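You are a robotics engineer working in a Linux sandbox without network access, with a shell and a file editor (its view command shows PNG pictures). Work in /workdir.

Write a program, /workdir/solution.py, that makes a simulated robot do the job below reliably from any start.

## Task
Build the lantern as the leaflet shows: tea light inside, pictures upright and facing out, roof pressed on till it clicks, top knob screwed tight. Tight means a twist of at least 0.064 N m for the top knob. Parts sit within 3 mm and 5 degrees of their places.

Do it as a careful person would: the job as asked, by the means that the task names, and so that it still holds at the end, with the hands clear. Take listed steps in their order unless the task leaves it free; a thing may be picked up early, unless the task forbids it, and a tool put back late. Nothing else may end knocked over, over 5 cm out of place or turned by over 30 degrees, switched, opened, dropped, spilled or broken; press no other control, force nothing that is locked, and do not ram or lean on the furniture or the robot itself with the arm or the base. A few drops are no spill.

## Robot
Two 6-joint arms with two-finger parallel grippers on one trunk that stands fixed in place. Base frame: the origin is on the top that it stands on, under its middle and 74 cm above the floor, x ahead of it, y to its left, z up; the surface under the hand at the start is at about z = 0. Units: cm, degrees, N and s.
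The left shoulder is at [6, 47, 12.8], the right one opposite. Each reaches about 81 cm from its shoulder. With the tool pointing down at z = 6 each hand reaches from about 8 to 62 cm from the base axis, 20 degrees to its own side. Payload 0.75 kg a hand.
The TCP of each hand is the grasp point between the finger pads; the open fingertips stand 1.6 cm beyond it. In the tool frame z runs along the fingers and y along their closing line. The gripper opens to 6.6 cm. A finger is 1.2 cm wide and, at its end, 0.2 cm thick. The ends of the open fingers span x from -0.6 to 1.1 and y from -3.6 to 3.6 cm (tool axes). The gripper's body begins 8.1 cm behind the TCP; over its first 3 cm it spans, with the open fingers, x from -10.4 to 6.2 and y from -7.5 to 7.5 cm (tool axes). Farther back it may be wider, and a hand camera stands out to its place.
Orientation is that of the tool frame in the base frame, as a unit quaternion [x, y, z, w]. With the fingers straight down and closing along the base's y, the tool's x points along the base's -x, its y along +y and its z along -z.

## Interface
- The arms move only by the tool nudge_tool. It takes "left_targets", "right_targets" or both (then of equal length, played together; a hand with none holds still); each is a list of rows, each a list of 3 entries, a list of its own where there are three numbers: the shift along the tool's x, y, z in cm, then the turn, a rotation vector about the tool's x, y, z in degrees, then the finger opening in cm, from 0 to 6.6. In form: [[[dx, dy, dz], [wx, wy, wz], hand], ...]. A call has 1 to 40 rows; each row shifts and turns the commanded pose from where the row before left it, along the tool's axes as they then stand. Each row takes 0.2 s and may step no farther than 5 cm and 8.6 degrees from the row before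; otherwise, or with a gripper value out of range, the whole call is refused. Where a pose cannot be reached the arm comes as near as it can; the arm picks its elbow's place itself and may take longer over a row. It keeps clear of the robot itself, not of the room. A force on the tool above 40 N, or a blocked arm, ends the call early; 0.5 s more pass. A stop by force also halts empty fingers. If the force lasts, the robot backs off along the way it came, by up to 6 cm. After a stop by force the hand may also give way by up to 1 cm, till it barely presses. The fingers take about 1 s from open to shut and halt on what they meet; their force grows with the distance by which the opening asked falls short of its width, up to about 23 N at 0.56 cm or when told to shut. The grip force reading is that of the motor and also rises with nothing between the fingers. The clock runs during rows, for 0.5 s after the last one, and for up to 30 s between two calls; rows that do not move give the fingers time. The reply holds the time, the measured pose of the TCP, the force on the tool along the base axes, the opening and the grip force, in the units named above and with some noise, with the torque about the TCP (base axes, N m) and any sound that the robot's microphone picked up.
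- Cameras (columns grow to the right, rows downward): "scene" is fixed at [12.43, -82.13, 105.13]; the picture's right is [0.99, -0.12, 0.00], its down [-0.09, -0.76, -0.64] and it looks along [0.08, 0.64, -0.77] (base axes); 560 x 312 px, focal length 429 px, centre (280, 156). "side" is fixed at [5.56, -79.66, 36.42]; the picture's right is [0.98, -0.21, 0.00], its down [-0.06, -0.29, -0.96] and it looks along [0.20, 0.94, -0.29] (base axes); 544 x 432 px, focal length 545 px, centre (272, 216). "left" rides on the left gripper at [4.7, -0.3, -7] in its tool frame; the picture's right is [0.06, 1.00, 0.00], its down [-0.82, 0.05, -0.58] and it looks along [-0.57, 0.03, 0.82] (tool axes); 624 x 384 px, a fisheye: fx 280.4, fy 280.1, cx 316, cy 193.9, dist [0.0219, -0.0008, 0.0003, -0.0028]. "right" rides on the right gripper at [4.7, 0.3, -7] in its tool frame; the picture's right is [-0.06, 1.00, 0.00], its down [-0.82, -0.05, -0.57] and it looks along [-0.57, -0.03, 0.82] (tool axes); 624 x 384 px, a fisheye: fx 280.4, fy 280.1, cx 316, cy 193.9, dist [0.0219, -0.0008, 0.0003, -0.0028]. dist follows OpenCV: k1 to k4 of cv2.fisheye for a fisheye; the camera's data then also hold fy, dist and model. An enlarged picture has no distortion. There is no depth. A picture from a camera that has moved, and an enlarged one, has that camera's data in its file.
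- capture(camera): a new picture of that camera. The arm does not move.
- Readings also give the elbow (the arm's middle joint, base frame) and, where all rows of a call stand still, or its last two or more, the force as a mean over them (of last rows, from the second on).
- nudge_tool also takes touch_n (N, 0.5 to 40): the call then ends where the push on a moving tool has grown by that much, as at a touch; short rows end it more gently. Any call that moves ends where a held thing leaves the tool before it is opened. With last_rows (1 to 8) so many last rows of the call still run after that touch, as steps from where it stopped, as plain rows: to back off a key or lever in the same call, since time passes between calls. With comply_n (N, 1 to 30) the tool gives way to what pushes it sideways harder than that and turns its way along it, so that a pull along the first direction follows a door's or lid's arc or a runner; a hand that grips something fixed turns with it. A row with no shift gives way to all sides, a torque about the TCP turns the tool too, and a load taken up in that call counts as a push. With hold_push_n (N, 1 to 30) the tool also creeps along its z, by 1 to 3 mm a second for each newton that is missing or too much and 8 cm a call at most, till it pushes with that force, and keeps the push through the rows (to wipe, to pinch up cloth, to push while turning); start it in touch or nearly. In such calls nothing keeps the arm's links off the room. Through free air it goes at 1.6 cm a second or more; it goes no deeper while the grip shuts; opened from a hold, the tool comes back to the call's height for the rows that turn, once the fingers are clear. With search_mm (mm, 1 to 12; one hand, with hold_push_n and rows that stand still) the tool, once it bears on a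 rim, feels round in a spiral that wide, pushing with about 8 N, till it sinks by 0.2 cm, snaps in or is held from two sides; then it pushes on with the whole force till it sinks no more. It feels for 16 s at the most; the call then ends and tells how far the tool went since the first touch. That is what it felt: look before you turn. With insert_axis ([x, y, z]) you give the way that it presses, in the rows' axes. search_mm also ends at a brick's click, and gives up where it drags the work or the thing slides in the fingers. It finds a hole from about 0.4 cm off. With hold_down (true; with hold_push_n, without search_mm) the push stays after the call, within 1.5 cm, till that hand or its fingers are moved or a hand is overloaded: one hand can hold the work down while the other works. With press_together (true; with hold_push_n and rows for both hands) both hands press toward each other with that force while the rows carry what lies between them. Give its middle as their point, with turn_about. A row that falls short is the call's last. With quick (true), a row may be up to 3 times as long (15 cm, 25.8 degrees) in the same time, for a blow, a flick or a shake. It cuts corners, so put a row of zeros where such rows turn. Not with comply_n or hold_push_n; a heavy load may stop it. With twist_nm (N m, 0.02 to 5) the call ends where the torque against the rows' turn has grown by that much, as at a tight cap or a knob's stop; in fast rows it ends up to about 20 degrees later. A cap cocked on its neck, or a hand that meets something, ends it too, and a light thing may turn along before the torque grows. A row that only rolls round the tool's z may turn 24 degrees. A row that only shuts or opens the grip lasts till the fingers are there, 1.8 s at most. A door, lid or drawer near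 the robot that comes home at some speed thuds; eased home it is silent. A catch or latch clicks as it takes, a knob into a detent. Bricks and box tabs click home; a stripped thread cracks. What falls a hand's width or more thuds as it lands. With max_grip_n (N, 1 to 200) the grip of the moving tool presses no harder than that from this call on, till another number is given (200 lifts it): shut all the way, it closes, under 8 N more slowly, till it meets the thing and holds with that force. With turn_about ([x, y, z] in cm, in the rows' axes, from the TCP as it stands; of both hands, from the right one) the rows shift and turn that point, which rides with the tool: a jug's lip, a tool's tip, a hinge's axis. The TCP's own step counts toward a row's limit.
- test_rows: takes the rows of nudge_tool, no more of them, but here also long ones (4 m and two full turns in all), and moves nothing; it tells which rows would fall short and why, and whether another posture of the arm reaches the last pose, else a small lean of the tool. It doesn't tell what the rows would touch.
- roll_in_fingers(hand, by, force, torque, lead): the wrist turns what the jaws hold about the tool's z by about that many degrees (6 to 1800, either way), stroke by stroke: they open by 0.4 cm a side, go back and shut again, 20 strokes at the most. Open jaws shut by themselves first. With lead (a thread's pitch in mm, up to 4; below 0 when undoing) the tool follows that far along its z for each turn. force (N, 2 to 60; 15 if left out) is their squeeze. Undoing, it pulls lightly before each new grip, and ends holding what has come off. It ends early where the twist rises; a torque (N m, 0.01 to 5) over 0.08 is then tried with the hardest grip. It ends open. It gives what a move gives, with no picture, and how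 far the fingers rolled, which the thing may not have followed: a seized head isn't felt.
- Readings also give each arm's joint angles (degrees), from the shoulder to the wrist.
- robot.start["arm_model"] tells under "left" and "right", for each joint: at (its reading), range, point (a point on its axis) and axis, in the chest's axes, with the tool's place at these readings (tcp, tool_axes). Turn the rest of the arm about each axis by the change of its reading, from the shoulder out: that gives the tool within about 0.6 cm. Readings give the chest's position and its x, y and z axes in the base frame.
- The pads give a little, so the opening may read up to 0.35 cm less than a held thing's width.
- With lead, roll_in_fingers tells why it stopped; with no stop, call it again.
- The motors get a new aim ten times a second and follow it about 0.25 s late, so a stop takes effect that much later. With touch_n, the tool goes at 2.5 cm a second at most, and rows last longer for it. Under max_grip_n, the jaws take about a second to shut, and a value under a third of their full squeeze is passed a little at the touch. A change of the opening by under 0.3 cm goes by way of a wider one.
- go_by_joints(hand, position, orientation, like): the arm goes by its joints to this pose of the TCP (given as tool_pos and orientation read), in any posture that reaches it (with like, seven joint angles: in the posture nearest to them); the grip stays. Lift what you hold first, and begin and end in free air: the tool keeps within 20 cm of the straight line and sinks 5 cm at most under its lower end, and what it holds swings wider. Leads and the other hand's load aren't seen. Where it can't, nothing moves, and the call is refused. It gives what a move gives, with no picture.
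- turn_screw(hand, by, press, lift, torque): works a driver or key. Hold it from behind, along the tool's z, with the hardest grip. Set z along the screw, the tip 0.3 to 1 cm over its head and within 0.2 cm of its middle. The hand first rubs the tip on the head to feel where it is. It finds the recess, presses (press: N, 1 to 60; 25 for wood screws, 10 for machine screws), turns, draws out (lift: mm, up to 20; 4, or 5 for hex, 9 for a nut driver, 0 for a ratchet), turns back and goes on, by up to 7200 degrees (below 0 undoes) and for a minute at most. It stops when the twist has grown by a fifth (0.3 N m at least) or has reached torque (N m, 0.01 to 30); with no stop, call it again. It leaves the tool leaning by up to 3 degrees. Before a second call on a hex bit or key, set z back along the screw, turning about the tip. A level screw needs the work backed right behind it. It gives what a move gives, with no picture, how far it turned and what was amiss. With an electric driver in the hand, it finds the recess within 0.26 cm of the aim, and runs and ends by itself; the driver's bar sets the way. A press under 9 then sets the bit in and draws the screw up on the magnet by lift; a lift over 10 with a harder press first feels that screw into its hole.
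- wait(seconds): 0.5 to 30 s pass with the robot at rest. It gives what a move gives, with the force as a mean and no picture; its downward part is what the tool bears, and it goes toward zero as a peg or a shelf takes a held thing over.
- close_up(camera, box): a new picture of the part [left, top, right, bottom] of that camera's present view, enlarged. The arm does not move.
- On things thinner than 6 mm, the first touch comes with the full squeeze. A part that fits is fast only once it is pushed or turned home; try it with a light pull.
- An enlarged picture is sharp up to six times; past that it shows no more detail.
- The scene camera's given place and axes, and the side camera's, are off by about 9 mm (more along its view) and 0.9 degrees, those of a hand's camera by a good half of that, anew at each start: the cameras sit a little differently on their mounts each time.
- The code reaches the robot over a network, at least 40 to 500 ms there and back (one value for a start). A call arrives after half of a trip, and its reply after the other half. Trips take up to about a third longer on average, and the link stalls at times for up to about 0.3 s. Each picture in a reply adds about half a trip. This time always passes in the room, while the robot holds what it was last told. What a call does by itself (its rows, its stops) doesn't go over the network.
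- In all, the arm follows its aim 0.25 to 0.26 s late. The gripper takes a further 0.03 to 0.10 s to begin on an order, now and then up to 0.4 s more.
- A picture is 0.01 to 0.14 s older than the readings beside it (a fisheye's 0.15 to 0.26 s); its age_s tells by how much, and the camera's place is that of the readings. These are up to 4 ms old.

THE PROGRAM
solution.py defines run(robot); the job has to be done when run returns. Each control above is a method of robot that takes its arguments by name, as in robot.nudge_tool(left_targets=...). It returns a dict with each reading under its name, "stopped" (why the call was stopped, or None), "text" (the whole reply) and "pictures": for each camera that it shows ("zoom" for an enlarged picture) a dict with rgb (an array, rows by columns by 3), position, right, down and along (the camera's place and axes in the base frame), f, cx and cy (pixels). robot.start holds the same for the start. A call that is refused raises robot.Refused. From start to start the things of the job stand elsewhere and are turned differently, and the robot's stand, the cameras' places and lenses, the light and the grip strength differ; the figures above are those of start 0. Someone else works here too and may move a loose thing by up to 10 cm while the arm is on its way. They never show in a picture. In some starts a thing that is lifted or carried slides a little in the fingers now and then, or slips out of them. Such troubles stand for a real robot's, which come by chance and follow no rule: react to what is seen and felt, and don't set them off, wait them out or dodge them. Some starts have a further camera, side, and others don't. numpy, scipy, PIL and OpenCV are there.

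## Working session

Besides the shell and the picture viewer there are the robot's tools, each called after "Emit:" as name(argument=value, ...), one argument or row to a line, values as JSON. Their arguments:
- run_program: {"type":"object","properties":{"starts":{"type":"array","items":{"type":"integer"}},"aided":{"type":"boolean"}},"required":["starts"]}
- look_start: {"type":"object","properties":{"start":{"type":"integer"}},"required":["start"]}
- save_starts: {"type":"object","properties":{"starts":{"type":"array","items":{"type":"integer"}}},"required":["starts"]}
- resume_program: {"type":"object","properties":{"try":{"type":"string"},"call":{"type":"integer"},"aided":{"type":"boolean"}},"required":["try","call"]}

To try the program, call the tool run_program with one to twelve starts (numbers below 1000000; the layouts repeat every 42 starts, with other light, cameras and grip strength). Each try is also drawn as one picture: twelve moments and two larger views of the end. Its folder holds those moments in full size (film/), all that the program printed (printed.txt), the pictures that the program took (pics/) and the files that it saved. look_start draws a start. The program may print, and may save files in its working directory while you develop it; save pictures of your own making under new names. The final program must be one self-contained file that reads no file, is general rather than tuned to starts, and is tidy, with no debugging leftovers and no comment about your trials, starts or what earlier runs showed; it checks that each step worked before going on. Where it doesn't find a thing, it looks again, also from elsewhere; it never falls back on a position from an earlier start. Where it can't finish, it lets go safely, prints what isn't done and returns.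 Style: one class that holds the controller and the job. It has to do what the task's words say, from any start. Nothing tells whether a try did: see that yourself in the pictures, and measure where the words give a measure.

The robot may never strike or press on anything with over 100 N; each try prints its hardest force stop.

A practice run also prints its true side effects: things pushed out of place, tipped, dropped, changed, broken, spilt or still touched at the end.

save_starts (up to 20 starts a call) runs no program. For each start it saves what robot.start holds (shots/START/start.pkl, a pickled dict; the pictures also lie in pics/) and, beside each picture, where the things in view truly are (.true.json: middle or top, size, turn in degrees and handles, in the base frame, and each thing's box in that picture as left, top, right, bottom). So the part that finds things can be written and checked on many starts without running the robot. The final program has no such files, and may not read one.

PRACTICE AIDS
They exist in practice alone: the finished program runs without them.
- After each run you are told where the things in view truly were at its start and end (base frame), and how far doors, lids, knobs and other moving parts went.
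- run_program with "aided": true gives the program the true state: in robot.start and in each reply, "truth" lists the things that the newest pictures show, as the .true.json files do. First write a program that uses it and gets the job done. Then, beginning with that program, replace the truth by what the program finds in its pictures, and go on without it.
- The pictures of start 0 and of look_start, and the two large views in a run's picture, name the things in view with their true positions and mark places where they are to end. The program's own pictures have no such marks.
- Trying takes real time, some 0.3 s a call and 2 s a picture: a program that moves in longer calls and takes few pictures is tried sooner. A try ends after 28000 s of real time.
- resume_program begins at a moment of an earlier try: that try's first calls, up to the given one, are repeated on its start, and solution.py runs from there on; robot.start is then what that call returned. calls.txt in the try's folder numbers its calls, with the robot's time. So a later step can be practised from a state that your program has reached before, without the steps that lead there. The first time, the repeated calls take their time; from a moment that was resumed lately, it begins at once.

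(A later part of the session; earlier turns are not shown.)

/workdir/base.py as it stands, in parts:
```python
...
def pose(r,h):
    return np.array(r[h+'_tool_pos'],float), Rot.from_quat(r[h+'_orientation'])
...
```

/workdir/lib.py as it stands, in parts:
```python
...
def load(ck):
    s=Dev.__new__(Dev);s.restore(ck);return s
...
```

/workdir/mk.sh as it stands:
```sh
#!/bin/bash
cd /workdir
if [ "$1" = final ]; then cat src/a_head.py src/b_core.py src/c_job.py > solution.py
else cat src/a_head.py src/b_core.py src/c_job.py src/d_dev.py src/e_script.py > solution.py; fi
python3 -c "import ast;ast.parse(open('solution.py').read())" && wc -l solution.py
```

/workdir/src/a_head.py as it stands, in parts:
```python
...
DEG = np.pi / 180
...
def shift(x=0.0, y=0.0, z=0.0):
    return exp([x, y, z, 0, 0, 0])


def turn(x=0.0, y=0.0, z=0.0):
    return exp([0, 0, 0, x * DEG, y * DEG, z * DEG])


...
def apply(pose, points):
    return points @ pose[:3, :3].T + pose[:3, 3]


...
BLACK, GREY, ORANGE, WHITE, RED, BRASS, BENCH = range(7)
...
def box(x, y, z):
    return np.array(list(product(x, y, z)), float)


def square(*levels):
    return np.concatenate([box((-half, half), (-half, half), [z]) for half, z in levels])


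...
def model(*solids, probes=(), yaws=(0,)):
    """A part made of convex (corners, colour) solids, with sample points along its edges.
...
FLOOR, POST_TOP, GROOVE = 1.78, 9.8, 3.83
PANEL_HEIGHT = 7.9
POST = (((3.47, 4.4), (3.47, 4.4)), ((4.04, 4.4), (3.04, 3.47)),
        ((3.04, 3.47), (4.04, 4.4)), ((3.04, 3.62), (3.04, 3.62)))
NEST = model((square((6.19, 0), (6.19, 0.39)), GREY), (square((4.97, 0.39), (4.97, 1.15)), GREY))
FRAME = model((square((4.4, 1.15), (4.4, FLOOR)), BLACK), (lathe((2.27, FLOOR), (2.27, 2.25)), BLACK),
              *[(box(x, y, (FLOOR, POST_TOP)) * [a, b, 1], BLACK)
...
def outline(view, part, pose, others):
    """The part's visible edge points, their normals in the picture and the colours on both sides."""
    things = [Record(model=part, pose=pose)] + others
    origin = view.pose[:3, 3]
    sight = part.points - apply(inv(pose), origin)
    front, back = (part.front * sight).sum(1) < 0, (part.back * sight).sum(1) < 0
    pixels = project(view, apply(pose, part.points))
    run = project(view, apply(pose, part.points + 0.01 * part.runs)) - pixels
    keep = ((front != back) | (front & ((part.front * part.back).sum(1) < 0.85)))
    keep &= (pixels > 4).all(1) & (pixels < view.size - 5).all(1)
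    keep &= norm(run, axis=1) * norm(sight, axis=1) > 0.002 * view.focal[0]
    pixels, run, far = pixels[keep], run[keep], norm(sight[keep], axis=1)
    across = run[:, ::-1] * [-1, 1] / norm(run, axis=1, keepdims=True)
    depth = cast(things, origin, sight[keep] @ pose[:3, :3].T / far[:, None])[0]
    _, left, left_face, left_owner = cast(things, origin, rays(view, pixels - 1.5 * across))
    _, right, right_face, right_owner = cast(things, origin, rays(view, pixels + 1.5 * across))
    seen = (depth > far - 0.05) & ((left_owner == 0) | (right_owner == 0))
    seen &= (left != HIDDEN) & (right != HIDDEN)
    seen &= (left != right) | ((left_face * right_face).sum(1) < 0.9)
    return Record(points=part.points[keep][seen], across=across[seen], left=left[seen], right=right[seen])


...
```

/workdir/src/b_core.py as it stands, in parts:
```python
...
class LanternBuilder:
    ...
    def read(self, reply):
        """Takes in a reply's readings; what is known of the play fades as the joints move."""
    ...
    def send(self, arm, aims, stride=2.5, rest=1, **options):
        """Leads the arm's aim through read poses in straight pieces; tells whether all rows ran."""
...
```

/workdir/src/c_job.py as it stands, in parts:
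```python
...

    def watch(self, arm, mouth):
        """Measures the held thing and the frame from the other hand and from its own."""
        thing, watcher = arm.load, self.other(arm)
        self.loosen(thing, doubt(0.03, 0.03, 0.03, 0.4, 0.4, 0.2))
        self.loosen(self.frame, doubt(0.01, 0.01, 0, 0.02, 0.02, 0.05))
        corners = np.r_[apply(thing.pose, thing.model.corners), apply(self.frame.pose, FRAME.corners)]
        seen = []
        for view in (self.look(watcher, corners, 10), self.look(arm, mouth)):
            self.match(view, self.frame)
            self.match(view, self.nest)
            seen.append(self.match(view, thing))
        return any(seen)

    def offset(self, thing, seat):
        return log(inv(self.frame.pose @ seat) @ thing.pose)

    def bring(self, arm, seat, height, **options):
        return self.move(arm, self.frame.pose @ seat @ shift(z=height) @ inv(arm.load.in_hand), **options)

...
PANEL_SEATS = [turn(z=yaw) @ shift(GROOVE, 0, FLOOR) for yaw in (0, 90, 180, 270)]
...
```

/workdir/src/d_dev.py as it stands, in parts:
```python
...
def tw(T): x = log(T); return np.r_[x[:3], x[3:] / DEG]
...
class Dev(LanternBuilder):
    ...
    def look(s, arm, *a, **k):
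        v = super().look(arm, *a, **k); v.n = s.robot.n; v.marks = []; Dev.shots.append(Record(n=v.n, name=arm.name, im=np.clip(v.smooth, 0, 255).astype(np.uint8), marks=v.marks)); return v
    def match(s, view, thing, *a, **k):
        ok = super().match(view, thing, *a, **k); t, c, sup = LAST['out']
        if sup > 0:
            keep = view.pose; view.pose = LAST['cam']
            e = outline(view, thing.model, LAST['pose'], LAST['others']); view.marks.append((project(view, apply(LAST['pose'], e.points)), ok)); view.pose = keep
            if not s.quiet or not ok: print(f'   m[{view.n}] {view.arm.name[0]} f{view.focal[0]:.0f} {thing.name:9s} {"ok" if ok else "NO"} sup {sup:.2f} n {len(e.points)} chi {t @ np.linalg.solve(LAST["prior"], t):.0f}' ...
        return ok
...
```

```bash
cd /workdir && python3 - <<'EOF'
s=open('src/a_head.py').read()
s=s.replace('''NEST = model((square((6.19, 0), (6.19, 0.39)), GREY), (square((4.97, 0.39), (4.97, 1.15)), GREY))''','''NEST = model((square((6.19, 0), (6.19, 0.39)), GREY),
             *[(apply(turn(z=yaw), box((4.47, 4.97), (-4.97, 4.97), (0.39, 1.15))), GREY) for yaw in QUARTERS])''')
s=s.replace("PANEL_HEIGHT = 7.9\n","PANEL_HEIGHT = 7.9\nQUARTERS = (0, 90, 180, 270)\n")
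s=s.replace("square((4.4, 1.15), (4.4, FLOOR))","square((4.4, 0.39), (4.4, FLOOR))")
s=s.replace("    _, left, left_face, left_owner","    left_depth, left, left_face, left_owner").replace("    _, right, right_face, right_owner","    right_depth, right, right_face, right_owner")
s=s.replace("    seen &= (left != right) | ((left_face * right_face).sum(1) < 0.9)\n","    seen &= (left != right) | ((left_face * right_face).sum(1) < 0.9) | (np.maximum(left_depth, right_depth) > far + 2)\n")
open('src/a_head.py','w').write(s)
s=open('src/c_job.py').read()
s=s.replace("def watch(self, arm, mouth):","def watch(self, arm):")
s=s.replace("""        seen = []
        for view in (self.look(watcher, corners, 10), self.look(arm, mouth)):
            self.match(view, self.frame)
            self.match(view, self.nest)
""","""        seen = []
        for view in (self.look(watcher, corners, 10), self.look(arm, box((-6, 6), (-6, 6), [9]) @ arm.pose[:3, :3].T * [1, 1, 1] * 0 + apply(arm.pose, box((1, 6), (-5, 5), [9])), 10)):
            self.match(view, self.nest)
            self.match(view, self.frame)
""").replace("box((-6, 6), (-6, 6), [9]) @ arm.pose[:3, :3].T * [1, 1, 1] * 0 + ","")
open('src/c_job.py','w').write(s)
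EOF
cat > src/e_script.py <<'EOF'
RESUME = ('/workdir/runs/012_start0/ck_hover.pkl', 33)
def state(s, arm, seat, tag):
    o = s.offset(arm.load, seat); r = s.robot.last
    print(f'{tag:6s}[{s.robot.n}] off', np.r_[o[:3], o[3:] / DEG], 'lag', (arm.aim - arm.read)[:3, 3], 'F', r[arm.name + '_wrist_force'], 'hand', tw(turn(z=-90) @ turn(y=180) @ arm.load.in_hand), 'fr', tw(inv(s.nest.pose) @ s.frame.pose))
def script(s):
    arm = s.arms[0]; seat = PANEL_SEATS[1]; M = 8.02
    s.watch(arm); Dev.quiet = True
    for off in ((0.2, 0), (-0.2, 0), (0, 0.2), (-0.15, -0.15)):
        S = seat @ shift(*off); print('---', off)
        s.bring(arm, S, M + 1.5); s.watch(arm); state(s, arm, seat, 'hover')
        s.bring(arm, S, M + 0.8); s.bring(arm, S, M + 0.4); state(s, arm, seat, 'near')
        s.bring(arm, S, M - 0.3, stride=0.2); state(s, arm, seat, 'down'); s.watch(arm); state(s, arm, seat, 'seen')
        keep = arm.aim
        r = s.robot.nudge_tool(left_targets=[[[0, 0, 0], [0, 0, 0], 0]] * 4, hold_push_n=4, search_mm=4); s.read(r); arm.aim = arm.read
        state(s, arm, seat, 'srch'); s.watch(arm); state(s, arm, seat, 'seen')
        h = s.offset(arm.load, seat)[2]
        s.send(arm, [shift(z=M + 1.5 - h) @ arm.read], stride=0.5)
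EOF
./mk.sh
```

```text
996 solution.py
```

Emit:
resume_program(
  try="012_start0",
  call=33,
)

```text
start 0: the program ran to its end; ended at 156 s after 50 calls; force stops 0; side effects: ln panel0 is still touched; picture: runs/015_start0/film.png
truly, at the start (base frame, cm): electric tea light middle [20.2, 13.3, 2.0], turned -21.0 degrees; picture panel middle [29.5, 25.0, 4.4], turned -90.0 degrees; picture panel middle [29.5, 15.0, 4.4], turned -90.0 degrees; picture panel middle [29.5, -15.0, 4.4], turned -90.0 degrees; picture panel middle [29.5, -25.0, 4.4], turned -90.0 degrees; lantern roof middle [19.6, 35.7, 2.8], turned -87.0 degrees; top knob middle [21.4, -32.0, 1.7], turned -175.0 degrees; lantern frame middle [24.5, 0.0, 5.1], turned -90.0 degrees; leaflet middle [56.3, -7.1, 13.3], turned -93.0 degrees
truly, at the end (base frame, cm): electric tea light middle [20.2, 13.3, 2.0], turned -21.0 degrees; picture panel middle [25.0, 3.4, 14.8], turned -180.0 degrees; picture panel middle [29.5, 15.0, 4.4], turned -90.0 degrees; picture panel middle [29.5, -15.0, 4.4], turned -90.0 degrees; picture panel middle [29.5, -25.0, 4.4], turned -90.0 degrees; lantern roof middle [19.6, 35.7, 2.8], turned -87.0 degrees; top knob middle [21.4, -32.0, 1.7], turned -175.0 degrees; lantern frame middle [24.5, 0.0, 5.1], turned -90.0 degrees; leaflet middle [56.3, -7.1, 13.3], turned -93.0 degrees
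 [65] off [ 0.01  0.24  7.85 -0.02  0.27 -0.11] lag [-0.21  0.05  0.12] F [4.8, -7.9, 3.2] hand [ 0.05 -0.6  -7.73  0.13 -0.6   0.17] fr [ 0.04 -0.01 -0.   -0.02  0.05 -0.17]
seen  [67] off [-0.06  0.21  7.89 -0.15  0.68 -0.36] lag [-0.21  0.05  0.12] F [4.8, -7.9, 3.2] hand [ 0.01 -0.58 -7.76 -0.02 -0.24  0.2 ] fr [ 0.04  0.01 -0.   -0.03  0.06 -0.  ]
srch  [68] off [-0.23  0.06  0.53 -0.51  0.96 -0.39] lag [0. 0. 0.] F [1.4, 3.3, 5.2] hand [ 0.01 -0.58 -7.76 -0.02 -0.24  0.2 ] fr [ 0.04  0.01 -0.   -0.03  0.06 -0.  ]
seen  [70] off [-0.26  0.04  0.73 -0.45  0.63 -0.13] lag [0. 0. 0.] F [1.4, 3.3, 5.2] hand [ 0.05 -0.6  -7.73  0.01 -0.97  0.32] fr [ 0.02 -0.01 -0.    0.03  0.06 -0.03]
--- (-0.15, -0.15)
   m[73] r f468 panel     NO sup 0.48 n 58 chi 1 [-0.05 -0.11 -0.07 -0.17  0.33  0.1 ]
hover [74] off [-0.28  0.18  9.75  0.03  0.39 -0.34] lag [0.63 0.32 1.52] F [1.4, -2.8, -3.6] hand [ 0.05 -0.61 -7.68 -0.09 -0.4   0.34] fr [ 0.   -0.   -0.    0.02  0.06 -0.04]
near  [76] off [-0.16 -0.17  8.73 -0.19  0.37  0.16] lag [0.68 0.43 0.57] F [0.0, -0.1, -1.5] hand [ 0.05 -0.61 -7.68 -0.09 -0.4   0.34] fr [ 0.   -0.   -0.    0.02  0.06 -0.04]
down  [77] off [-0.26 -0.31  8.29 -0.41  0.59  0.12] lag [ 0.57  0.45 -0.  ] F [0.4, -1.5, 4.6] hand [ 0.05 -0.61 -7.68 -0.09 -0.4   0.34] fr [ 0.   -0.   -0.    0.02  0.06 -0.04]
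seen  [79] off [-0.32 -0.33  8.22 -0.31  1.02 -0.07] lag [ 0.57  0.45 -0.  ] F [0.4, -1.5, 4.6] hand [ 0.01 -0.63 -7.77 -0.01  0.03  0.11] fr [-0.01 -0.   -0.01  0.01  0.06 -0.03]
  [80] nudge_tool: stopped in row 4 (left hand): it sank and bears again, or is held from two sides; the commanded pose is now the measured one the left tool went since the first touch: [-0.13, -0.08, -0.56] | stopped in row 4 (left hand): it sank and bears again, or is held from two sides; the commanded pose is now the measured one
srch  [80] off [-0.57 -0.34  7.57 -1.47  1.6  -0.02] lag [0. 0. 0.] F [-1.7, 3.5, -0.1] hand [ 0.01 -0.63 -7.77 -0.01  0.03  0.11] fr [-0.01 -0.   -0.01  0.01  0.06 -0.03]
   m[81] r f527 frame     NO sup 0.38 n 458 chi 12 [ 0.04 -0.05  0.01  0.23  0.1  -0.11]
   m[81] r f527 panel     NO sup 0.22 n 57 chi 9 [-0.18 -0.15  0.02 -0.44  0.11 -0.19]
   m[82] l f659 frame     NO sup 0.32 n 268 chi 11 [ 0.06  0.    0.05 -0.2  -0.05  0.17]
seen  [82] off [-0.52 -0.35  7.56 -1.4   1.1  -0.02] lag [0. 0. 0.] F [-1.7, 3.5, -0.1] hand [ 0.05 -0.63 -7.78  0.06 -0.47  0.11] fr [-0.01 -0.   -0.01  0.    0.06 -0.04]
calls 83 pictures 26 cpu 5 clock 155.9
```

```bash
cd /workdir && head -24 runs/015_start0/printed.txt
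```

```text
   m[34] r f479 nest      ok sup 0.89 n 148 chi 7 [-0.   -0.04  0.01  0.23 -0.02  0.23]
   m[34] r f479 frame     ok sup 0.96 n 506 chi 0 [ 0.01  0.   -0.   -0.02 -0.05 -0.03]
   m[34] r f479 panel     ok sup 0.57 n 54 chi 0 [-0.    0.   -0.01 -0.    0.01  0.03]
   m[35] l f656 nest      NO sup 0.46 n 44 chi 1 [ 0.02 -0.01  0.01 -0.05 -0.04 -0.02]
   m[35] l f656 frame     ok sup 0.58 n 291 chi 17 [ 0.05  0.03 -0.06 -0.05  0.26  0.37]
   m[35] l f656 panel     ok sup 0.96 n 31 chi 0 [-0.    0.01 -0.    0.04  0.05 -0.08]
--- (0.2, 0)
hover [38] off [ 0.11  0.04  8.86  0.67 -0.29  0.13] lag [-0.03  0.1   0.25] F [3.5, -8.1, 2.8] hand [ 0.   -0.6  -7.43  0.67  0.18  0.43] fr [ 0.    0.03  0.   -0.    0.06 -0.13]
near  [40] off [ 0.26 -0.02  8.4   0.   -0.18  0.09] lag [-0.2   0.04  0.74] F [5.0, -13.3, 2.7] hand [ 0.   -0.6  -7.43  0.67  0.18  0.43] fr [ 0.    0.03  0.   -0.    0.06 -0.13]
down  [41] off [ 0.16  0.02  7.91 -0.08  0.27  0.03] lag [-0.18  0.05  0.54] F [5.6, -10.9, 1.7] hand [ 0.   -0.6  -7.43  0.67  0.18  0.43] fr [ 0.    0.03  0.   -0.    0.06 -0.13]
seen  [43] off [ 0.1  -0.04  7.9  -0.26  0.5   0.1 ] lag [-0.18  0.05  0.54] F [5.6, -10.9, 1.7] hand [-0.01 -0.61 -7.55  0.55  0.28  0.35] fr [ 0.01  0.05  0.01 -0.02  0.06 -0.2 ]
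srch  [44] off [-0.21 -0.03  0.86 -0.47  1.21  0.05] lag [0. 0. 0.] F [-0.2, 2.1, 3.9] hand [-0.01 -0.61 -7.55  0.55  0.28  0.35] fr [ 0.01  0.05  0.01 -0.02  0.06 -0.2 ]
seen  [46] off [-0.22 -0.03  0.99 -0.49  1.32  0.21] lag [0. 0. 0.] F [-0.2, 2.1, 3.9] hand [-0.   -0.6  -7.57  0.32  0.08  0.31] fr [ 0.03  0.03  0.   -0.02  0.05 -0.15]
--- (-0.2, 0)
   m[49] r f464 panel     NO sup 0.50 n 56 chi 1 [-0.02 -0.13 -0.   -0.08  0.02  0.21]
hover [50] off [-0.33 -0.02 10.05 -0.69  0.3   0.02] lag [0.33 0.35 1.24] F [-0.5, 2.7, -4.6] hand [ 0.02 -0.6  -7.58 -0.11 -0.11  0.19] fr [ 0.01  0.02  0.   -0.03  0.04 -0.14]
near  [52] off [-0.11  0.05  8.58  0.25  0.13 -0.11] lag [0.32 0.34 0.44] F [3.0, -7.6, 4.1] hand [ 0.02 -0.6  -7.58 -0.11 -0.11  0.19] fr [ 0.01  0.02  0.   -0.03  0.04 -0.14]
down  [53] off [-0.09  0.03  7.81  0.14  0.11 -0.17] lag [0.32 0.22 0.34] F [2.1, -5.2, 3.4] hand [ 0.02 -0.6  -7.58 -0.11 -0.11  0.19] fr [ 0.01  0.02  0.   -0.03  0.04 -0.14]
seen  [55] off [-0.08 -0.02  7.69  0.2  -0.49 -0.14] lag [0.32 0.22 0.34] F [2.1, -5.2, 3.4] hand [ 0.08 -0.62 -7.7  -0.01 -0.77  0.03] fr [ 0.    0.02 -0.   -0.03  0.05 -0.23]
  [56] nudge_tool: stopped in row 4 (left hand): it sank and bears again, or is held from two sides; the commanded pose is now the measured one the left tool went since the first touch: [0.0, -0.02, -1.16] | stopped in row 4 (left hand): it sank and bears again, or is held from two sides; the commanded pose is now the measured one
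srch  [56] off [-0.14 -0.11  0.41 -0.05 -0.71 -0.09] lag [0. 0. 0.] F [-1.2, 1.2, -1.5] hand [ 0.08 -0.62 -7.7  -0.01 -0.77  0.03] fr [ 0.    0.02 -0.   -0.03  0.05 -0.23]
   m[58] l f656 frame     NO sup 0.14 n 130 chi 10 [ 0.04 -0.05  0.19 -0.2   0.02 -0.03]
seen  [58] off [-0.22 -0.06  0.55 -0.21 -0.5  -0.07] lag [0. 0. 0.] F [-1.2, 1.2, -1.5] hand [ 0.11 -0.61 -7.69 -0.14 -0.82  0.06] fr [ 0.03 -0.   -0.   -0.02  0.06 -0.25]
--- (0, 0.2)
```

```bash
cd /workdir && ls && wc -l src/* && cat mk.sh && cat src/a_head.py
```

```text
an1.py
an2.py
an3.py
an4.py
an5.py
an6.py
an7.py
base.py
geo.py
kin.py
lib.py
mk.sh
pics
plot.py
runs
sheet.py
shots
solution.py
src
start0
t_spot.py
tmp
vis0.py
  435 src/a_head.py
  347 src/b_core.py
  132 src/c_job.py
   65 src/d_dev.py
   17 src/e_script.py
  996 total
#!/bin/bash
cd /workdir
if [ "$1" = final ]; then cat src/a_head.py src/b_core.py src/c_job.py > solution.py
else cat src/a_head.py src/b_core.py src/c_job.py src/d_dev.py src/e_script.py > solution.py; fi
python3 -c "import ast;ast.parse(open('solution.py').read())" && wc -l solution.py
"""Builds the lantern: tea light, four picture panels, roof and top knob.

The arms' readings are too coarse for the grooves, so one Kalman filter holds the joint errors,
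the camera mounts and the pose of every part, and is fed by fitting solid models of the parts to
the edges in the pictures. One hand works while the other one's camera watches from the side.
Lengths are in cm, poses are 4 x 4 matrices, twists are (shift, rotation vector in radians).
"""
from itertools import permutations, product
from types import SimpleNamespace as Record

import cv2
import numpy as np
from numpy.linalg import inv, norm
from scipy.spatial import ConvexHull
from scipy.spatial.transform import Rotation

DEG = np.pi / 180


# ---------------------------------------------------------------- poses and arm kinematics

def exp(twist):
    pose = np.eye(4)
    pose[:3, :3] = cv2.Rodrigues(np.array(twist[3:], float))[0]
    pose[:3, 3] = twist[:3]
    return pose


def log(pose):
    return np.r_[pose[:3, 3], Rotation.from_matrix(pose[:3, :3]).as_rotvec()]


def shift(x=0.0, y=0.0, z=0.0):
    return exp([x, y, z, 0, 0, 0])


def turn(x=0.0, y=0.0, z=0.0):
    return exp([0, 0, 0, x * DEG, y * DEG, z * DEG])


def rigid(position, rotation):
    return exp(np.r_[position, rotation.as_rotvec()])


def apply(pose, points):
    return points @ pose[:3, :3].T + pose[:3, 3]


def adjoint(pose):
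    """Matrix that takes a twist in the pose's own axes to the axes that the pose is given in."""
    axes = pose[:3, :3]
    return np.block([[axes, np.cross(pose[:3, 3], axes.T).T], [np.zeros((3, 3)), axes]])


def downward(yaw, lean=0.0):
    """Tool pointing down, its camera facing yaw; lean swings the fingers the way it faces."""
    return turn(z=yaw) @ turn(y=180 - lean)


def forward(arm, angles):
    """Tool pose, the twist of each joint (as columns) and a point on each joint's axis."""
    pose, points, axes = np.eye(4), np.empty((6, 3)), np.empty((6, 3))
    for i, (point, axis) in enumerate(zip(arm.points, arm.axes)):
        points[i], axes[i] = apply(pose, point), pose[:3, :3] @ axis
        joint = np.eye(4)
        joint[:3, :3] = cv2.Rodrigues(axis * (angles[i] - arm.zero[i]))[0]
        joint[:3, 3] = point - joint[:3, :3] @ point
        pose = pose @ joint
    return pose @ arm.tool, np.r_[np.cross(points, axes).T, axes.T], points


def inverse(arm, goal, angles):
    """Joint angles next to the given ones that put the tool at goal, or None."""
    weights = np.array([1, 1, 1, 20, 20, 20.0])
    for _ in range(20):
        pose, twists, _ = forward(arm, angles)
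        back = inv(pose)
        error = log(back @ goal) * weights
        if norm(error) < 2e-3:
            return angles
        slope = adjoint(back) @ twists * weights[:, None]
        step = np.linalg.solve(slope.T @ slope + 0.01 * np.eye(6), slope.T @ error)
        angles = angles + np.clip(step, -0.5, 0.5)
    return None


def levers(arm, angles):
    """How hard the hand's weight pulls at each joint; about 1 at the shoulder."""
    pose, twists, _ = forward(arm, angles)
    x, y, _ = apply(pose, np.array([0, 0, -8.0]))
    return twists.T @ [0, 0, -1, -y, x, 0] / 30


# ---------------------------------------------------------------- solid models of the parts

BLACK, GREY, ORANGE, WHITE, RED, BRASS, BENCH = range(7)
UNKNOWN, HIDDEN = -1, -2


def box(x, y, z):
    return np.array(list(product(x, y, z)), float)


def square(*levels):
    return np.concatenate([box((-half, half), (-half, half), [z]) for half, z in levels])


def lathe(*levels, sides=24):
    angles = np.arange(sides) * 2 * np.pi / sides
    return np.array([[r * np.cos(a), r * np.sin(a), z] for r, z in levels for a in angles])


def rim(x, y, z, count=24):
    """Points along a level rectangle."""
    points = lathe((1, 0), sides=count)
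    return points / np.abs(points).max(1, keepdims=True) * [x, y, 0] + [0, 0, z]


def model(*solids, probes=(), yaws=(0,)):
    """A part made of convex (corners, colour) solids, with sample points along its edges.

    probes are (colour, points) by which the part is spotted on the bench at any of the yaws.
    """
    planes, samples = [], []
    for corners, _ in solids:
        hull = ConvexHull(corners)
        faces = hull.equations
        face = (np.abs(faces[:, None] - faces).max(2) < 1e-5).argmax(1)
        planes.append(faces[np.unique(face)])
        for i, neighbours in enumerate(hull.neighbors):
            for opposite, j in enumerate(neighbours):
                if j > i and face[i] != face[j]:
                    a, b = corners[np.delete(hull.simplices[i], opposite)]
                    length = norm(b - a)
                    count = int(np.ceil(4 * np.sqrt(length)))
                    samples += [np.r_[a + (k + 0.5) / count * (b - a), (b - a) / length,
                                      faces[i, :3], faces[j, :3]] for k in range(count)]
    points, runs, front, back = np.split(np.array(samples), 4, axis=1)
    corners = np.concatenate([corners for corners, _ in solids])
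    middle = (corners.min(0) + corners.max(0)) / 2
    return Record(planes=np.concatenate(planes), first=np.cumsum([0] + [len(p) for p in planes[:-1]]),
                  colours=np.array([colour for _, colour in solids]), points=points, runs=runs,
                  front=front, back=back, middle=middle, radius=norm(corners - middle, axis=1).max(),
                  corners=corners, probes=probes, yaws=yaws)


FLOOR, POST_TOP, GROOVE = 1.78, 9.8, 3.83
PANEL_HEIGHT = 7.9
QUARTERS = (0, 90, 180, 270)
POST = (((3.47, 4.4), (3.47, 4.4)), ((4.04, 4.4), (3.04, 3.47)),
        ((3.04, 3.47), (4.04, 4.4)), ((3.04, 3.62), (3.04, 3.62)))
NEST = model((square((6.19, 0), (6.19, 0.39)), GREY),
             *[(apply(turn(z=yaw), box((4.47, 4.97), (-4.97, 4.97), (0.39, 1.15))), GREY) for yaw in QUARTERS])
FRAME = model((square((4.4, 0.39), (4.4, FLOOR)), BLACK), (lathe((2.27, FLOOR), (2.27, 2.25)), BLACK),
              *[(box(x, y, (FLOOR, POST_TOP)) * [a, b, 1], BLACK)
                for x, y in POST for a in (1, -1) for b in (1, -1)],
              probes=((BLACK, np.r_[rim(1, 1, FLOOR, 8), rim(3.3, 3.3, FLOOR)]),
                      (GREY, rim(5.5, 5.5, 0.4)), (BENCH, rim(7.2, 7.2, 0))), yaws=range(-45, 45, 15))
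RACK = model((box((-1.98, 1.98), (-8.93, 8.93), (0, 0.4)), ORANGE),
             *[(box(x, (-8.55, 8.55), (0.4, 2.1)), ORANGE) for x in ((-0.7, -0.2), (0.2, 0.7))],
             probes=((ORANGE, box((-1, 0, 1), np.linspace(-8, 8, 9), [0.6])),
                     (BENCH, np.r_[rim(3.2, 10.2, 0), box((-1, 0, 1), (-10, 10), [0])])),
             yaws=range(-90, 90, 10))
PANEL = model((box((-0.15, 0.15), (-3.4, 3.4), (0, PANEL_HEIGHT)), WHITE))
LIGHT = model((lathe((1.85, 0), (1.85, 1.76)), WHITE),
              (lathe((0.27, 1.76), (0.53, 2.54), (0.34, 3.32), (0.03, 4), sides=12), BRASS),
              probes=((WHITE, lathe((1.2, 1.3), sides=12)), (BENCH, lathe((3.3, 0.9), sides=16))))
ROOF = model((square((4.9, 0), (4.9, 0.9)), RED), (square((4.74, 0.9), (1.48, 2.79)), RED),
             (square((1.48, 2.79), (1.48, 4.5)), RED), (lathe((0.36, 4.5), (0.36, 5.5), sides=12), RED),
             probes=((RED, np.r_[rim(1, 1, 2, 8), rim(4.1, 4.1, 0.6)]), (BENCH, rim(6, 6, 0.4))),
             yaws=range(-45, 45, 15))
KNOB = model((lathe((1.29, 0), (1.29, 1.11), (0.45, 1.79)), BRASS),
             (lathe((0.45, 1.79), (0.81, 2.45), (0.6, 3.02), (0.1, 3.4), sides=16), BRASS),
             probes=((BRASS, lathe((0.6, 0.9), sides=8)), (BENCH, lathe((2.7, 0.9), sides=16))))
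LEAFLET = model((np.r_[box((0, 19), (-21, 21), [0]), box([13.5], (-21, 21), [26.5])], WHITE),
                probes=((WHITE, box([0.7], np.linspace(-20, 20, 15), [1.4])),
                        (BENCH, box([-1.5], np.linspace(-20, 20, 15), [0])),
                        (BENCH, box([1], (-25, -23, 23, 25), [0]))), yaws=range(-45, 46, 4))
TRUNK = model((lathe((4.8, 0), (4.8, 9), sides=12), HIDDEN),
              (np.r_[lathe((3, 9), sides=12), lathe((3, 70), sides=12) - [15, 0, 0]], HIDDEN))
COLUMN = model((lathe((8, 0), (6, 17), sides=12), HIDDEN))

# The fingers in tool axes, shut: as they are, and padded for masking them out of pictures.
PINCH = np.array([0.35, 0, 1.56])
FINGER = np.r_[box((-0.16, 0.88), (-0.02, 0.01), [1.56]), box((-2.18, 2), (0.56, 2.48), [-4])]
PADDED = np.r_[box((-0.5, 1.15), (-0.15, 0.3), [1.8]), box((-2.8, 2.6), (0.3, 3.2), (-4, -6.3))]
MASKS = {side: model((PADDED * [1, side, 1], HIDDEN)) for side in (1, -1)}
HAND_MASK = model((box((-3, 3), (-7.7, 7.7), (-13, -6.3)), HIDDEN), (box((-10.6, 6.4), (-3, 3), (-22, -6.3)), HIDDEN))
# Spheres (x, y, z, radius) in tool axes that cover a finger and the rest of the hand.
FINGER_BALLS = np.array([[0.35, 0.1, 1.05, 0.55], [0.3, 0.5, -0.3, 0.9], [0.2, 0.9, -2.2, 1.5],
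                         [0, 1.3, -5, 2.2]])
HAND_BALLS = np.array([[0, y, -10.6, 3] for y in (-5, -2.5, 0, 2.5, 5)] + [
    [-7.6, 0, -11, 3.2], [-4, 0, -13, 3], [4.7, 0, -7.6, 1.6], [0, 0, -15, 4], [0, 0, -20, 5]])


def distance(thing, points):
    """Rough signed distance from each point to a placed model."""
    planes = thing.model.planes
    heights = apply(inv(thing.pose), points) @ planes[:, :3].T + planes[:, 3]
    return np.maximum.reduceat(heights, thing.model.first, 1).min(1)


# ---------------------------------------------------------------- pictures

# Ranges of brightness, red against blue and green against both, with the bench as the reference.
PALETTE = np.array([[(-3, -0.45), (-0.3, 0.25), (-0.1, 0.1)],
                    [(-0.5, 0.45), (-0.2, 0.15), (-0.1, 0.1)],
                    [(-1.5, 0.6), (0.9, 3), (-0.25, 0.3)],
                    [(-0.35, 1.2), (-0.15, 0.35), (-0.1, 0.12)],
                    [(-2, 0.6), (0.35, 3), (-1, -0.15)],
                    [(-1.2, 0.8), (0.5, 3), (0.2, 1)],
                    [(-0.7, 0.4), (-0.6, -0.24), (-0.1, 0.1)]], np.float32)
LEEWAY = np.array([0.15, 0.08, 0.06], np.float32)
BENCH_RGB = np.array([95, 118, 145], np.float32)
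GRID = box(np.arange(-15, 62, 0.75), np.arange(-62, 65, 0.75), [0])


def make_view(picture, gain):
    """A picture with its lens, balanced on the bench's blue (by gain where too little shows)."""
    rgb = picture["rgb"].astype(np.float32)
    pixels = rgb[::4, ::4].reshape(-1, 3)
    blue = pixels[(pixels[:, 2] > 1.15 * pixels[:, 0]) & (pixels[:, 2] > 55)]
    if len(blue) > 0.1 * len(pixels):
        gain = BENCH_RGB / np.median(blue, 0)
    smooth = cv2.GaussianBlur(rgb * gain, (0, 0), 0.7)
    red, green, blue = np.log(smooth + 15).transpose(2, 0, 1)
    tones = np.dstack([(red + green + blue) / 3 - np.log(BENCH_RGB + 15).mean(), red - blue,
                       green - (red + blue) / 2])
    axes = Rotation.from_matrix(np.c_[picture["right"], picture["down"], picture["along"]])
    return Record(pose=rigid(picture["position"], axes), smooth=smooth, tones=tones, gain=gain,
                  focal=np.array([picture["f"], picture.get("fy", picture["f"])]),
                  centre=np.array([picture["cx"], picture["cy"]]) - 0.5, maps={},
                  fisheye=picture["dist"] if picture.get("model") == "fisheye" else None,
                  size=np.array(rgb.shape[1::-1]))


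def bend(view, angle):
    return np.polyval(np.r_[view.fisheye[::-1], 1], angle ** 2)


def project(view, points):
    local = (points - view.pose[:3, 3]) @ view.pose[:3, :3]
    flat, depth = local[..., :2], local[..., 2:]
    if view.fisheye is None:
        return view.centre + view.focal * flat / np.maximum(depth, 1e-3)
    radius = norm(flat, axis=-1, keepdims=True) + 1e-9
    angle = np.minimum(np.arctan2(radius, depth), 1.5)
    return view.centre + view.focal * flat * angle * bend(view, angle) / radius


def rays(view, pixels):
    flat = (pixels - view.centre) / view.focal
    radius = norm(flat, axis=1, keepdims=True) + 1e-9
    angle = np.arctan(radius)
    if view.fisheye is not None:
        for _ in range(5):
            angle = radius / bend(view, angle)
    return np.c_[flat / radius * np.sin(angle), np.cos(angle)] @ view.pose[:3, :3].T


def likeness(tones, colour):
    excess = tones - np.clip(tones, PALETTE[colour, :, 0], PALETTE[colour, :, 1])
    return np.exp(-0.5 * ((excess / LEEWAY) ** 2).sum(-1))


def colour_map(view, colour):
    if colour not in view.maps:
        view.maps[colour] = likeness(view.tones, colour)
    return view.maps[colour]


def lookup(image, pixels, outside=0.0):
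    column, row = np.rint(np.moveaxis(pixels, -1, 0)).astype(int)
    inside = (column >= 0) & (row >= 0) & (column < image.shape[1]) & (row < image.shape[0])
    return np.where(inside, image[row * inside, column * inside], outside)


def spot(views, part):
    """(score, pose) of the places on the bench whose colours suit the part, best first."""
    def seen(colour, points):
        pixels = [project(view, points) for view in views]
        shown, bench = (np.max([lookup(colour_map(view, c), at, outside) for view, at in zip(views, pixels)], 0)
                        for c, outside in ((colour, 0.3), (BENCH, 0.0)))
        return shown if colour == BENCH else shown * (1 - bench)

    colour, points = part.probes[0]
    near = GRID[seen(colour, GRID + points.mean(0)) > 0.35]
    scores = np.ones((len(part.yaws), len(near)))
    for score, yaw in zip(scores, part.yaws):
        for colour, points in part.probes:
            alive = score > 0.3
            score[alive] *= seen(colour, near[alive, None] + apply(turn(z=yaw), points)).mean(1)
    found = []
    while scores.size and scores.max() > 0.3 and len(found) < 4:
        i, j = np.unravel_index(scores.argmax(), scores.shape)
        found.append((scores[i, j], shift(*near[j]) @ turn(z=part.yaws[i])))
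        scores[:, norm(near - near[j], axis=1) < part.radius + 1] = 0
    return found


def cast(things, origin, directions):
    """Depth, colour, face normal and index of the thing that each ray meets first."""
    count = len(directions)
    depth, normal = np.full(count, np.inf), np.zeros((count, 3))
    colour, owner = np.full(count, UNKNOWN), np.full(count, -1)
    for index, thing in enumerate(things):
        part = thing.model
        middle = apply(thing.pose, part.middle) - origin
        close = np.flatnonzero((directions @ middle) ** 2 > middle @ middle - part.radius ** 2)
        if not len(close):
            continue
        normals = part.planes[:, :3] @ thing.pose[:3, :3].T
        rate = directions[close] @ normals.T + 1e-12
        reach = -(normals @ (origin - thing.pose[:3, 3]) + part.planes[:, 3]) / rate
        entries = np.where(rate < 0, reach, -np.inf)
        enter = np.maximum.reduceat(entries, part.first, 1)
        leave = np.minimum.reduceat(np.where(rate > 0, reach, np.inf), part.first, 1)
        enter[(enter > leave) | (enter < 0)] = np.inf
        nearest = enter.min(1)
        wins = nearest < depth[close]
        hit = close[wins]
        depth[hit], owner[hit], colour[hit] = nearest[wins], index, part.colours[enter[wins].argmin(1)]
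        normal[hit] = normals[(entries[wins] == nearest[wins, None]).argmax(1)]
    return depth, colour, normal, owner


def outline(view, part, pose, others):
    """The part's visible edge points, their normals in the picture and the colours on both sides."""
    things = [Record(model=part, pose=pose)] + others
    origin = view.pose[:3, 3]
    sight = part.points - apply(inv(pose), origin)
    front, back = (part.front * sight).sum(1) < 0, (part.back * sight).sum(1) < 0
    pixels = project(view, apply(pose, part.points))
    run = project(view, apply(pose, part.points + 0.01 * part.runs)) - pixels
    keep = ((front != back) | (front & ((part.front * part.back).sum(1) < 0.85)))
    keep &= (pixels > 4).all(1) & (pixels < view.size - 5).all(1)
    keep &= norm(run, axis=1) * norm(sight, axis=1) > 0.002 * view.focal[0]
    pixels, run, far = pixels[keep], run[keep], norm(sight[keep], axis=1)
    across = run[:, ::-1] * [-1, 1] / norm(run, axis=1, keepdims=True)
    depth = cast(things, origin, sight[keep] @ pose[:3, :3].T / far[:, None])[0]
    left_depth, left, left_face, left_owner = cast(things, origin, rays(view, pixels - 1.5 * across))
    right_depth, right, right_face, right_owner = cast(things, origin, rays(view, pixels + 1.5 * across))
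    seen = (depth > far - 0.05) & ((left_owner == 0) | (right_owner == 0))
    seen &= (left != HIDDEN) & (right != HIDDEN)
    seen &= (left != right) | ((left_face * right_face).sum(1) < 0.9) | (np.maximum(left_depth, right_depth) > far + 2)
    return Record(points=part.points[keep][seen], across=across[seen], left=left[seen], right=right[seen])


def pixel_slopes(view, pose, points):
    """Pixels of a part's points, and how they move with a twist of the part."""
    pixels = project(view, apply(pose, points))
    moved = [project(view, apply(pose @ exp(1e-4 * twist), points)) for twist in np.eye(6)]
    return pixels, (np.stack(moved, 2) - pixels[..., None]) / 1e-4


def side_likeness(tones, colour, opposite):
    """How well tones suit one side of an edge; an unknown side is bench, or unlike the other side."""
    own = likeness(tones, np.where(colour == UNKNOWN, BENCH, colour)[:, None])
    unlike = 0.6 * (1 - likeness(tones, opposite[:, None]))
    return np.where((colour == UNKNOWN)[:, None], np.maximum(own, unlike), own)


def edge_peaks(view, edge, pixels, reach):
    """Offsets and weights of the colour steps along each edge point's normal."""
    gap = 4 if view.fisheye is not None else 6
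    steps = np.arange(-2 * reach - gap, 2 * reach + gap + 1) / 2
    x, y = (pixels[:, None] + steps[:, None] * edge.across[:, None]).astype(np.float32).transpose(2, 0, 1)
    tones, smooth = (cv2.remap(image, x, y, cv2.INTER_LINEAR, borderMode=cv2.BORDER_REPLICATE)
                     for image in (view.tones, view.smooth))
    slope = norm(smooth[:, gap + 2:2 - gap] - smooth[:, gap - 2:-2 - gap], axis=2)
    before, after = np.roll(slope, 1, 1), np.roll(slope, -1, 1)
    peak = (slope >= before) & (slope > after)
    peak[:, [0, -1]] = False
    fraction = 0.5 * (before - after) / np.minimum(before - 2 * slope + after, -1e-6)
    left, right = tones[:, :-2 * gap], tones[:, 2 * gap:]
    weight = peak * np.clip((norm(left - right, axis=2) - 0.05) / 0.2, 0, 1) * np.clip(slope / 8, 0, 1)
    weight *= 0.05 + side_likeness(left, edge.left, edge.right)
    weight *= 0.05 + side_likeness(right, edge.right, edge.left)
    return steps[gap:-gap] + 0.5 * np.clip(fraction, -0.5, 0.5), weight


def rough_fit(view, part, pose, others, prior):
    """Twist of the part that best matches the colours, by a grid over what is least certain."""
    twist, root, span = np.zeros(6), np.linalg.cholesky(prior), 3.0
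    while True:
        edge = outline(view, part, pose @ exp(twist), others)
        border = np.flatnonzero(edge.left != edge.right)
        if len(border) < 8:
            return twist
        border = border[::len(border) // 150 + 1]
        pixels, slopes = pixel_slopes(view, pose @ exp(twist), edge.points[border])
        _, spread, axes = np.linalg.svd(slopes.reshape(-1, 6) @ root / np.sqrt(len(border)), False)
        if span * spread[0] < 5:
            return twist
        step = max(span * spread[0] / 10, 1.5)
        counts = (np.minimum(span * spread[0], 3 * spread[:3]) / step).astype(int)
        grid = box(*[np.arange(-n, n + 1) * step / s for n, s in zip(counts, spread)])
        tries = grid @ axes[:3] @ root.T
        moved = pixels + np.einsum("nak,tk->tna", slopes, tries)
        score = np.ones(moved.shape[:2])
        for sign, sides, opposites in ((-1, edge.left, edge.right), (1, edge.right, edge.left)):
            beside = moved + sign * (1 + 0.6 * step) * edge.across[border]
            for colour, opposite in set(zip(sides[border], opposites[border])):
                image = colour_map(view, BENCH if colour == UNKNOWN else colour)
                if colour == UNKNOWN:
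                    image = np.maximum(image, 0.6 * (1 - colour_map(view, opposite)))
                these = (sides[border] == colour) & (opposites[border] == opposite)
                score[:, these] *= lookup(cv2.GaussianBlur(image, (0, 0), 0.4 * step), beside[:, these], 0.4)
        unlikely = (np.linalg.solve(root, (twist + tries).T) ** 2).sum(0)
        twist = twist + tries[(score.mean(1) - 0.004 * unlikely).argmax()]
        span /= 5


def fit(view, part, pose, others, prior):
    """Twist that lays the part's edges on the picture's, its covariance and the share of them found."""
    twist, stiffness = rough_fit(view, part, pose, others, prior), inv(prior)
    blur = 0.8 * max(1, view.focal[0] / 600) ** 0.5
    for stage, width in enumerate(blur * np.array([6, 5, 4, 3, 2.5, 2, 1.5, 1.2, 1, 1, 1])):
        if stage % 4 == 0:
            edge = outline(view, part, pose @ exp(twist), others)
        border = edge.left != edge.right
        if border.sum() < 8:
            return twist, prior, 0.0
        pixels, slopes = pixel_slopes(view, pose @ exp(twist), edge.points)
        slopes = np.einsum("nak,na->nk", slopes, edge.across)
        widths = np.minimum(width, blur + 1.5 * np.sqrt((slopes @ prior * slopes).sum(1)))
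        offsets, weights = edge_peaks(view, edge, pixels, int(3 * width + 2))
        weights = weights * np.exp(-0.5 * (offsets / widths[:, None]) ** 2)
        total = weights.sum(1) + 1e-9
        found = total / (total + 0.15)
        trust = found * np.where(border, 1, 0.4) / widths ** 2 * min(1, 120 / len(pixels))
        curvature = slopes.T @ (slopes * trust[:, None]) + stiffness
        pull = slopes.T @ (trust * (weights * offsets).sum(1) / total) - stiffness @ twist
        twist = twist + np.linalg.solve(curvature, pull)
    return twist, inv(curvature), found[border].mean() / 0.88
```

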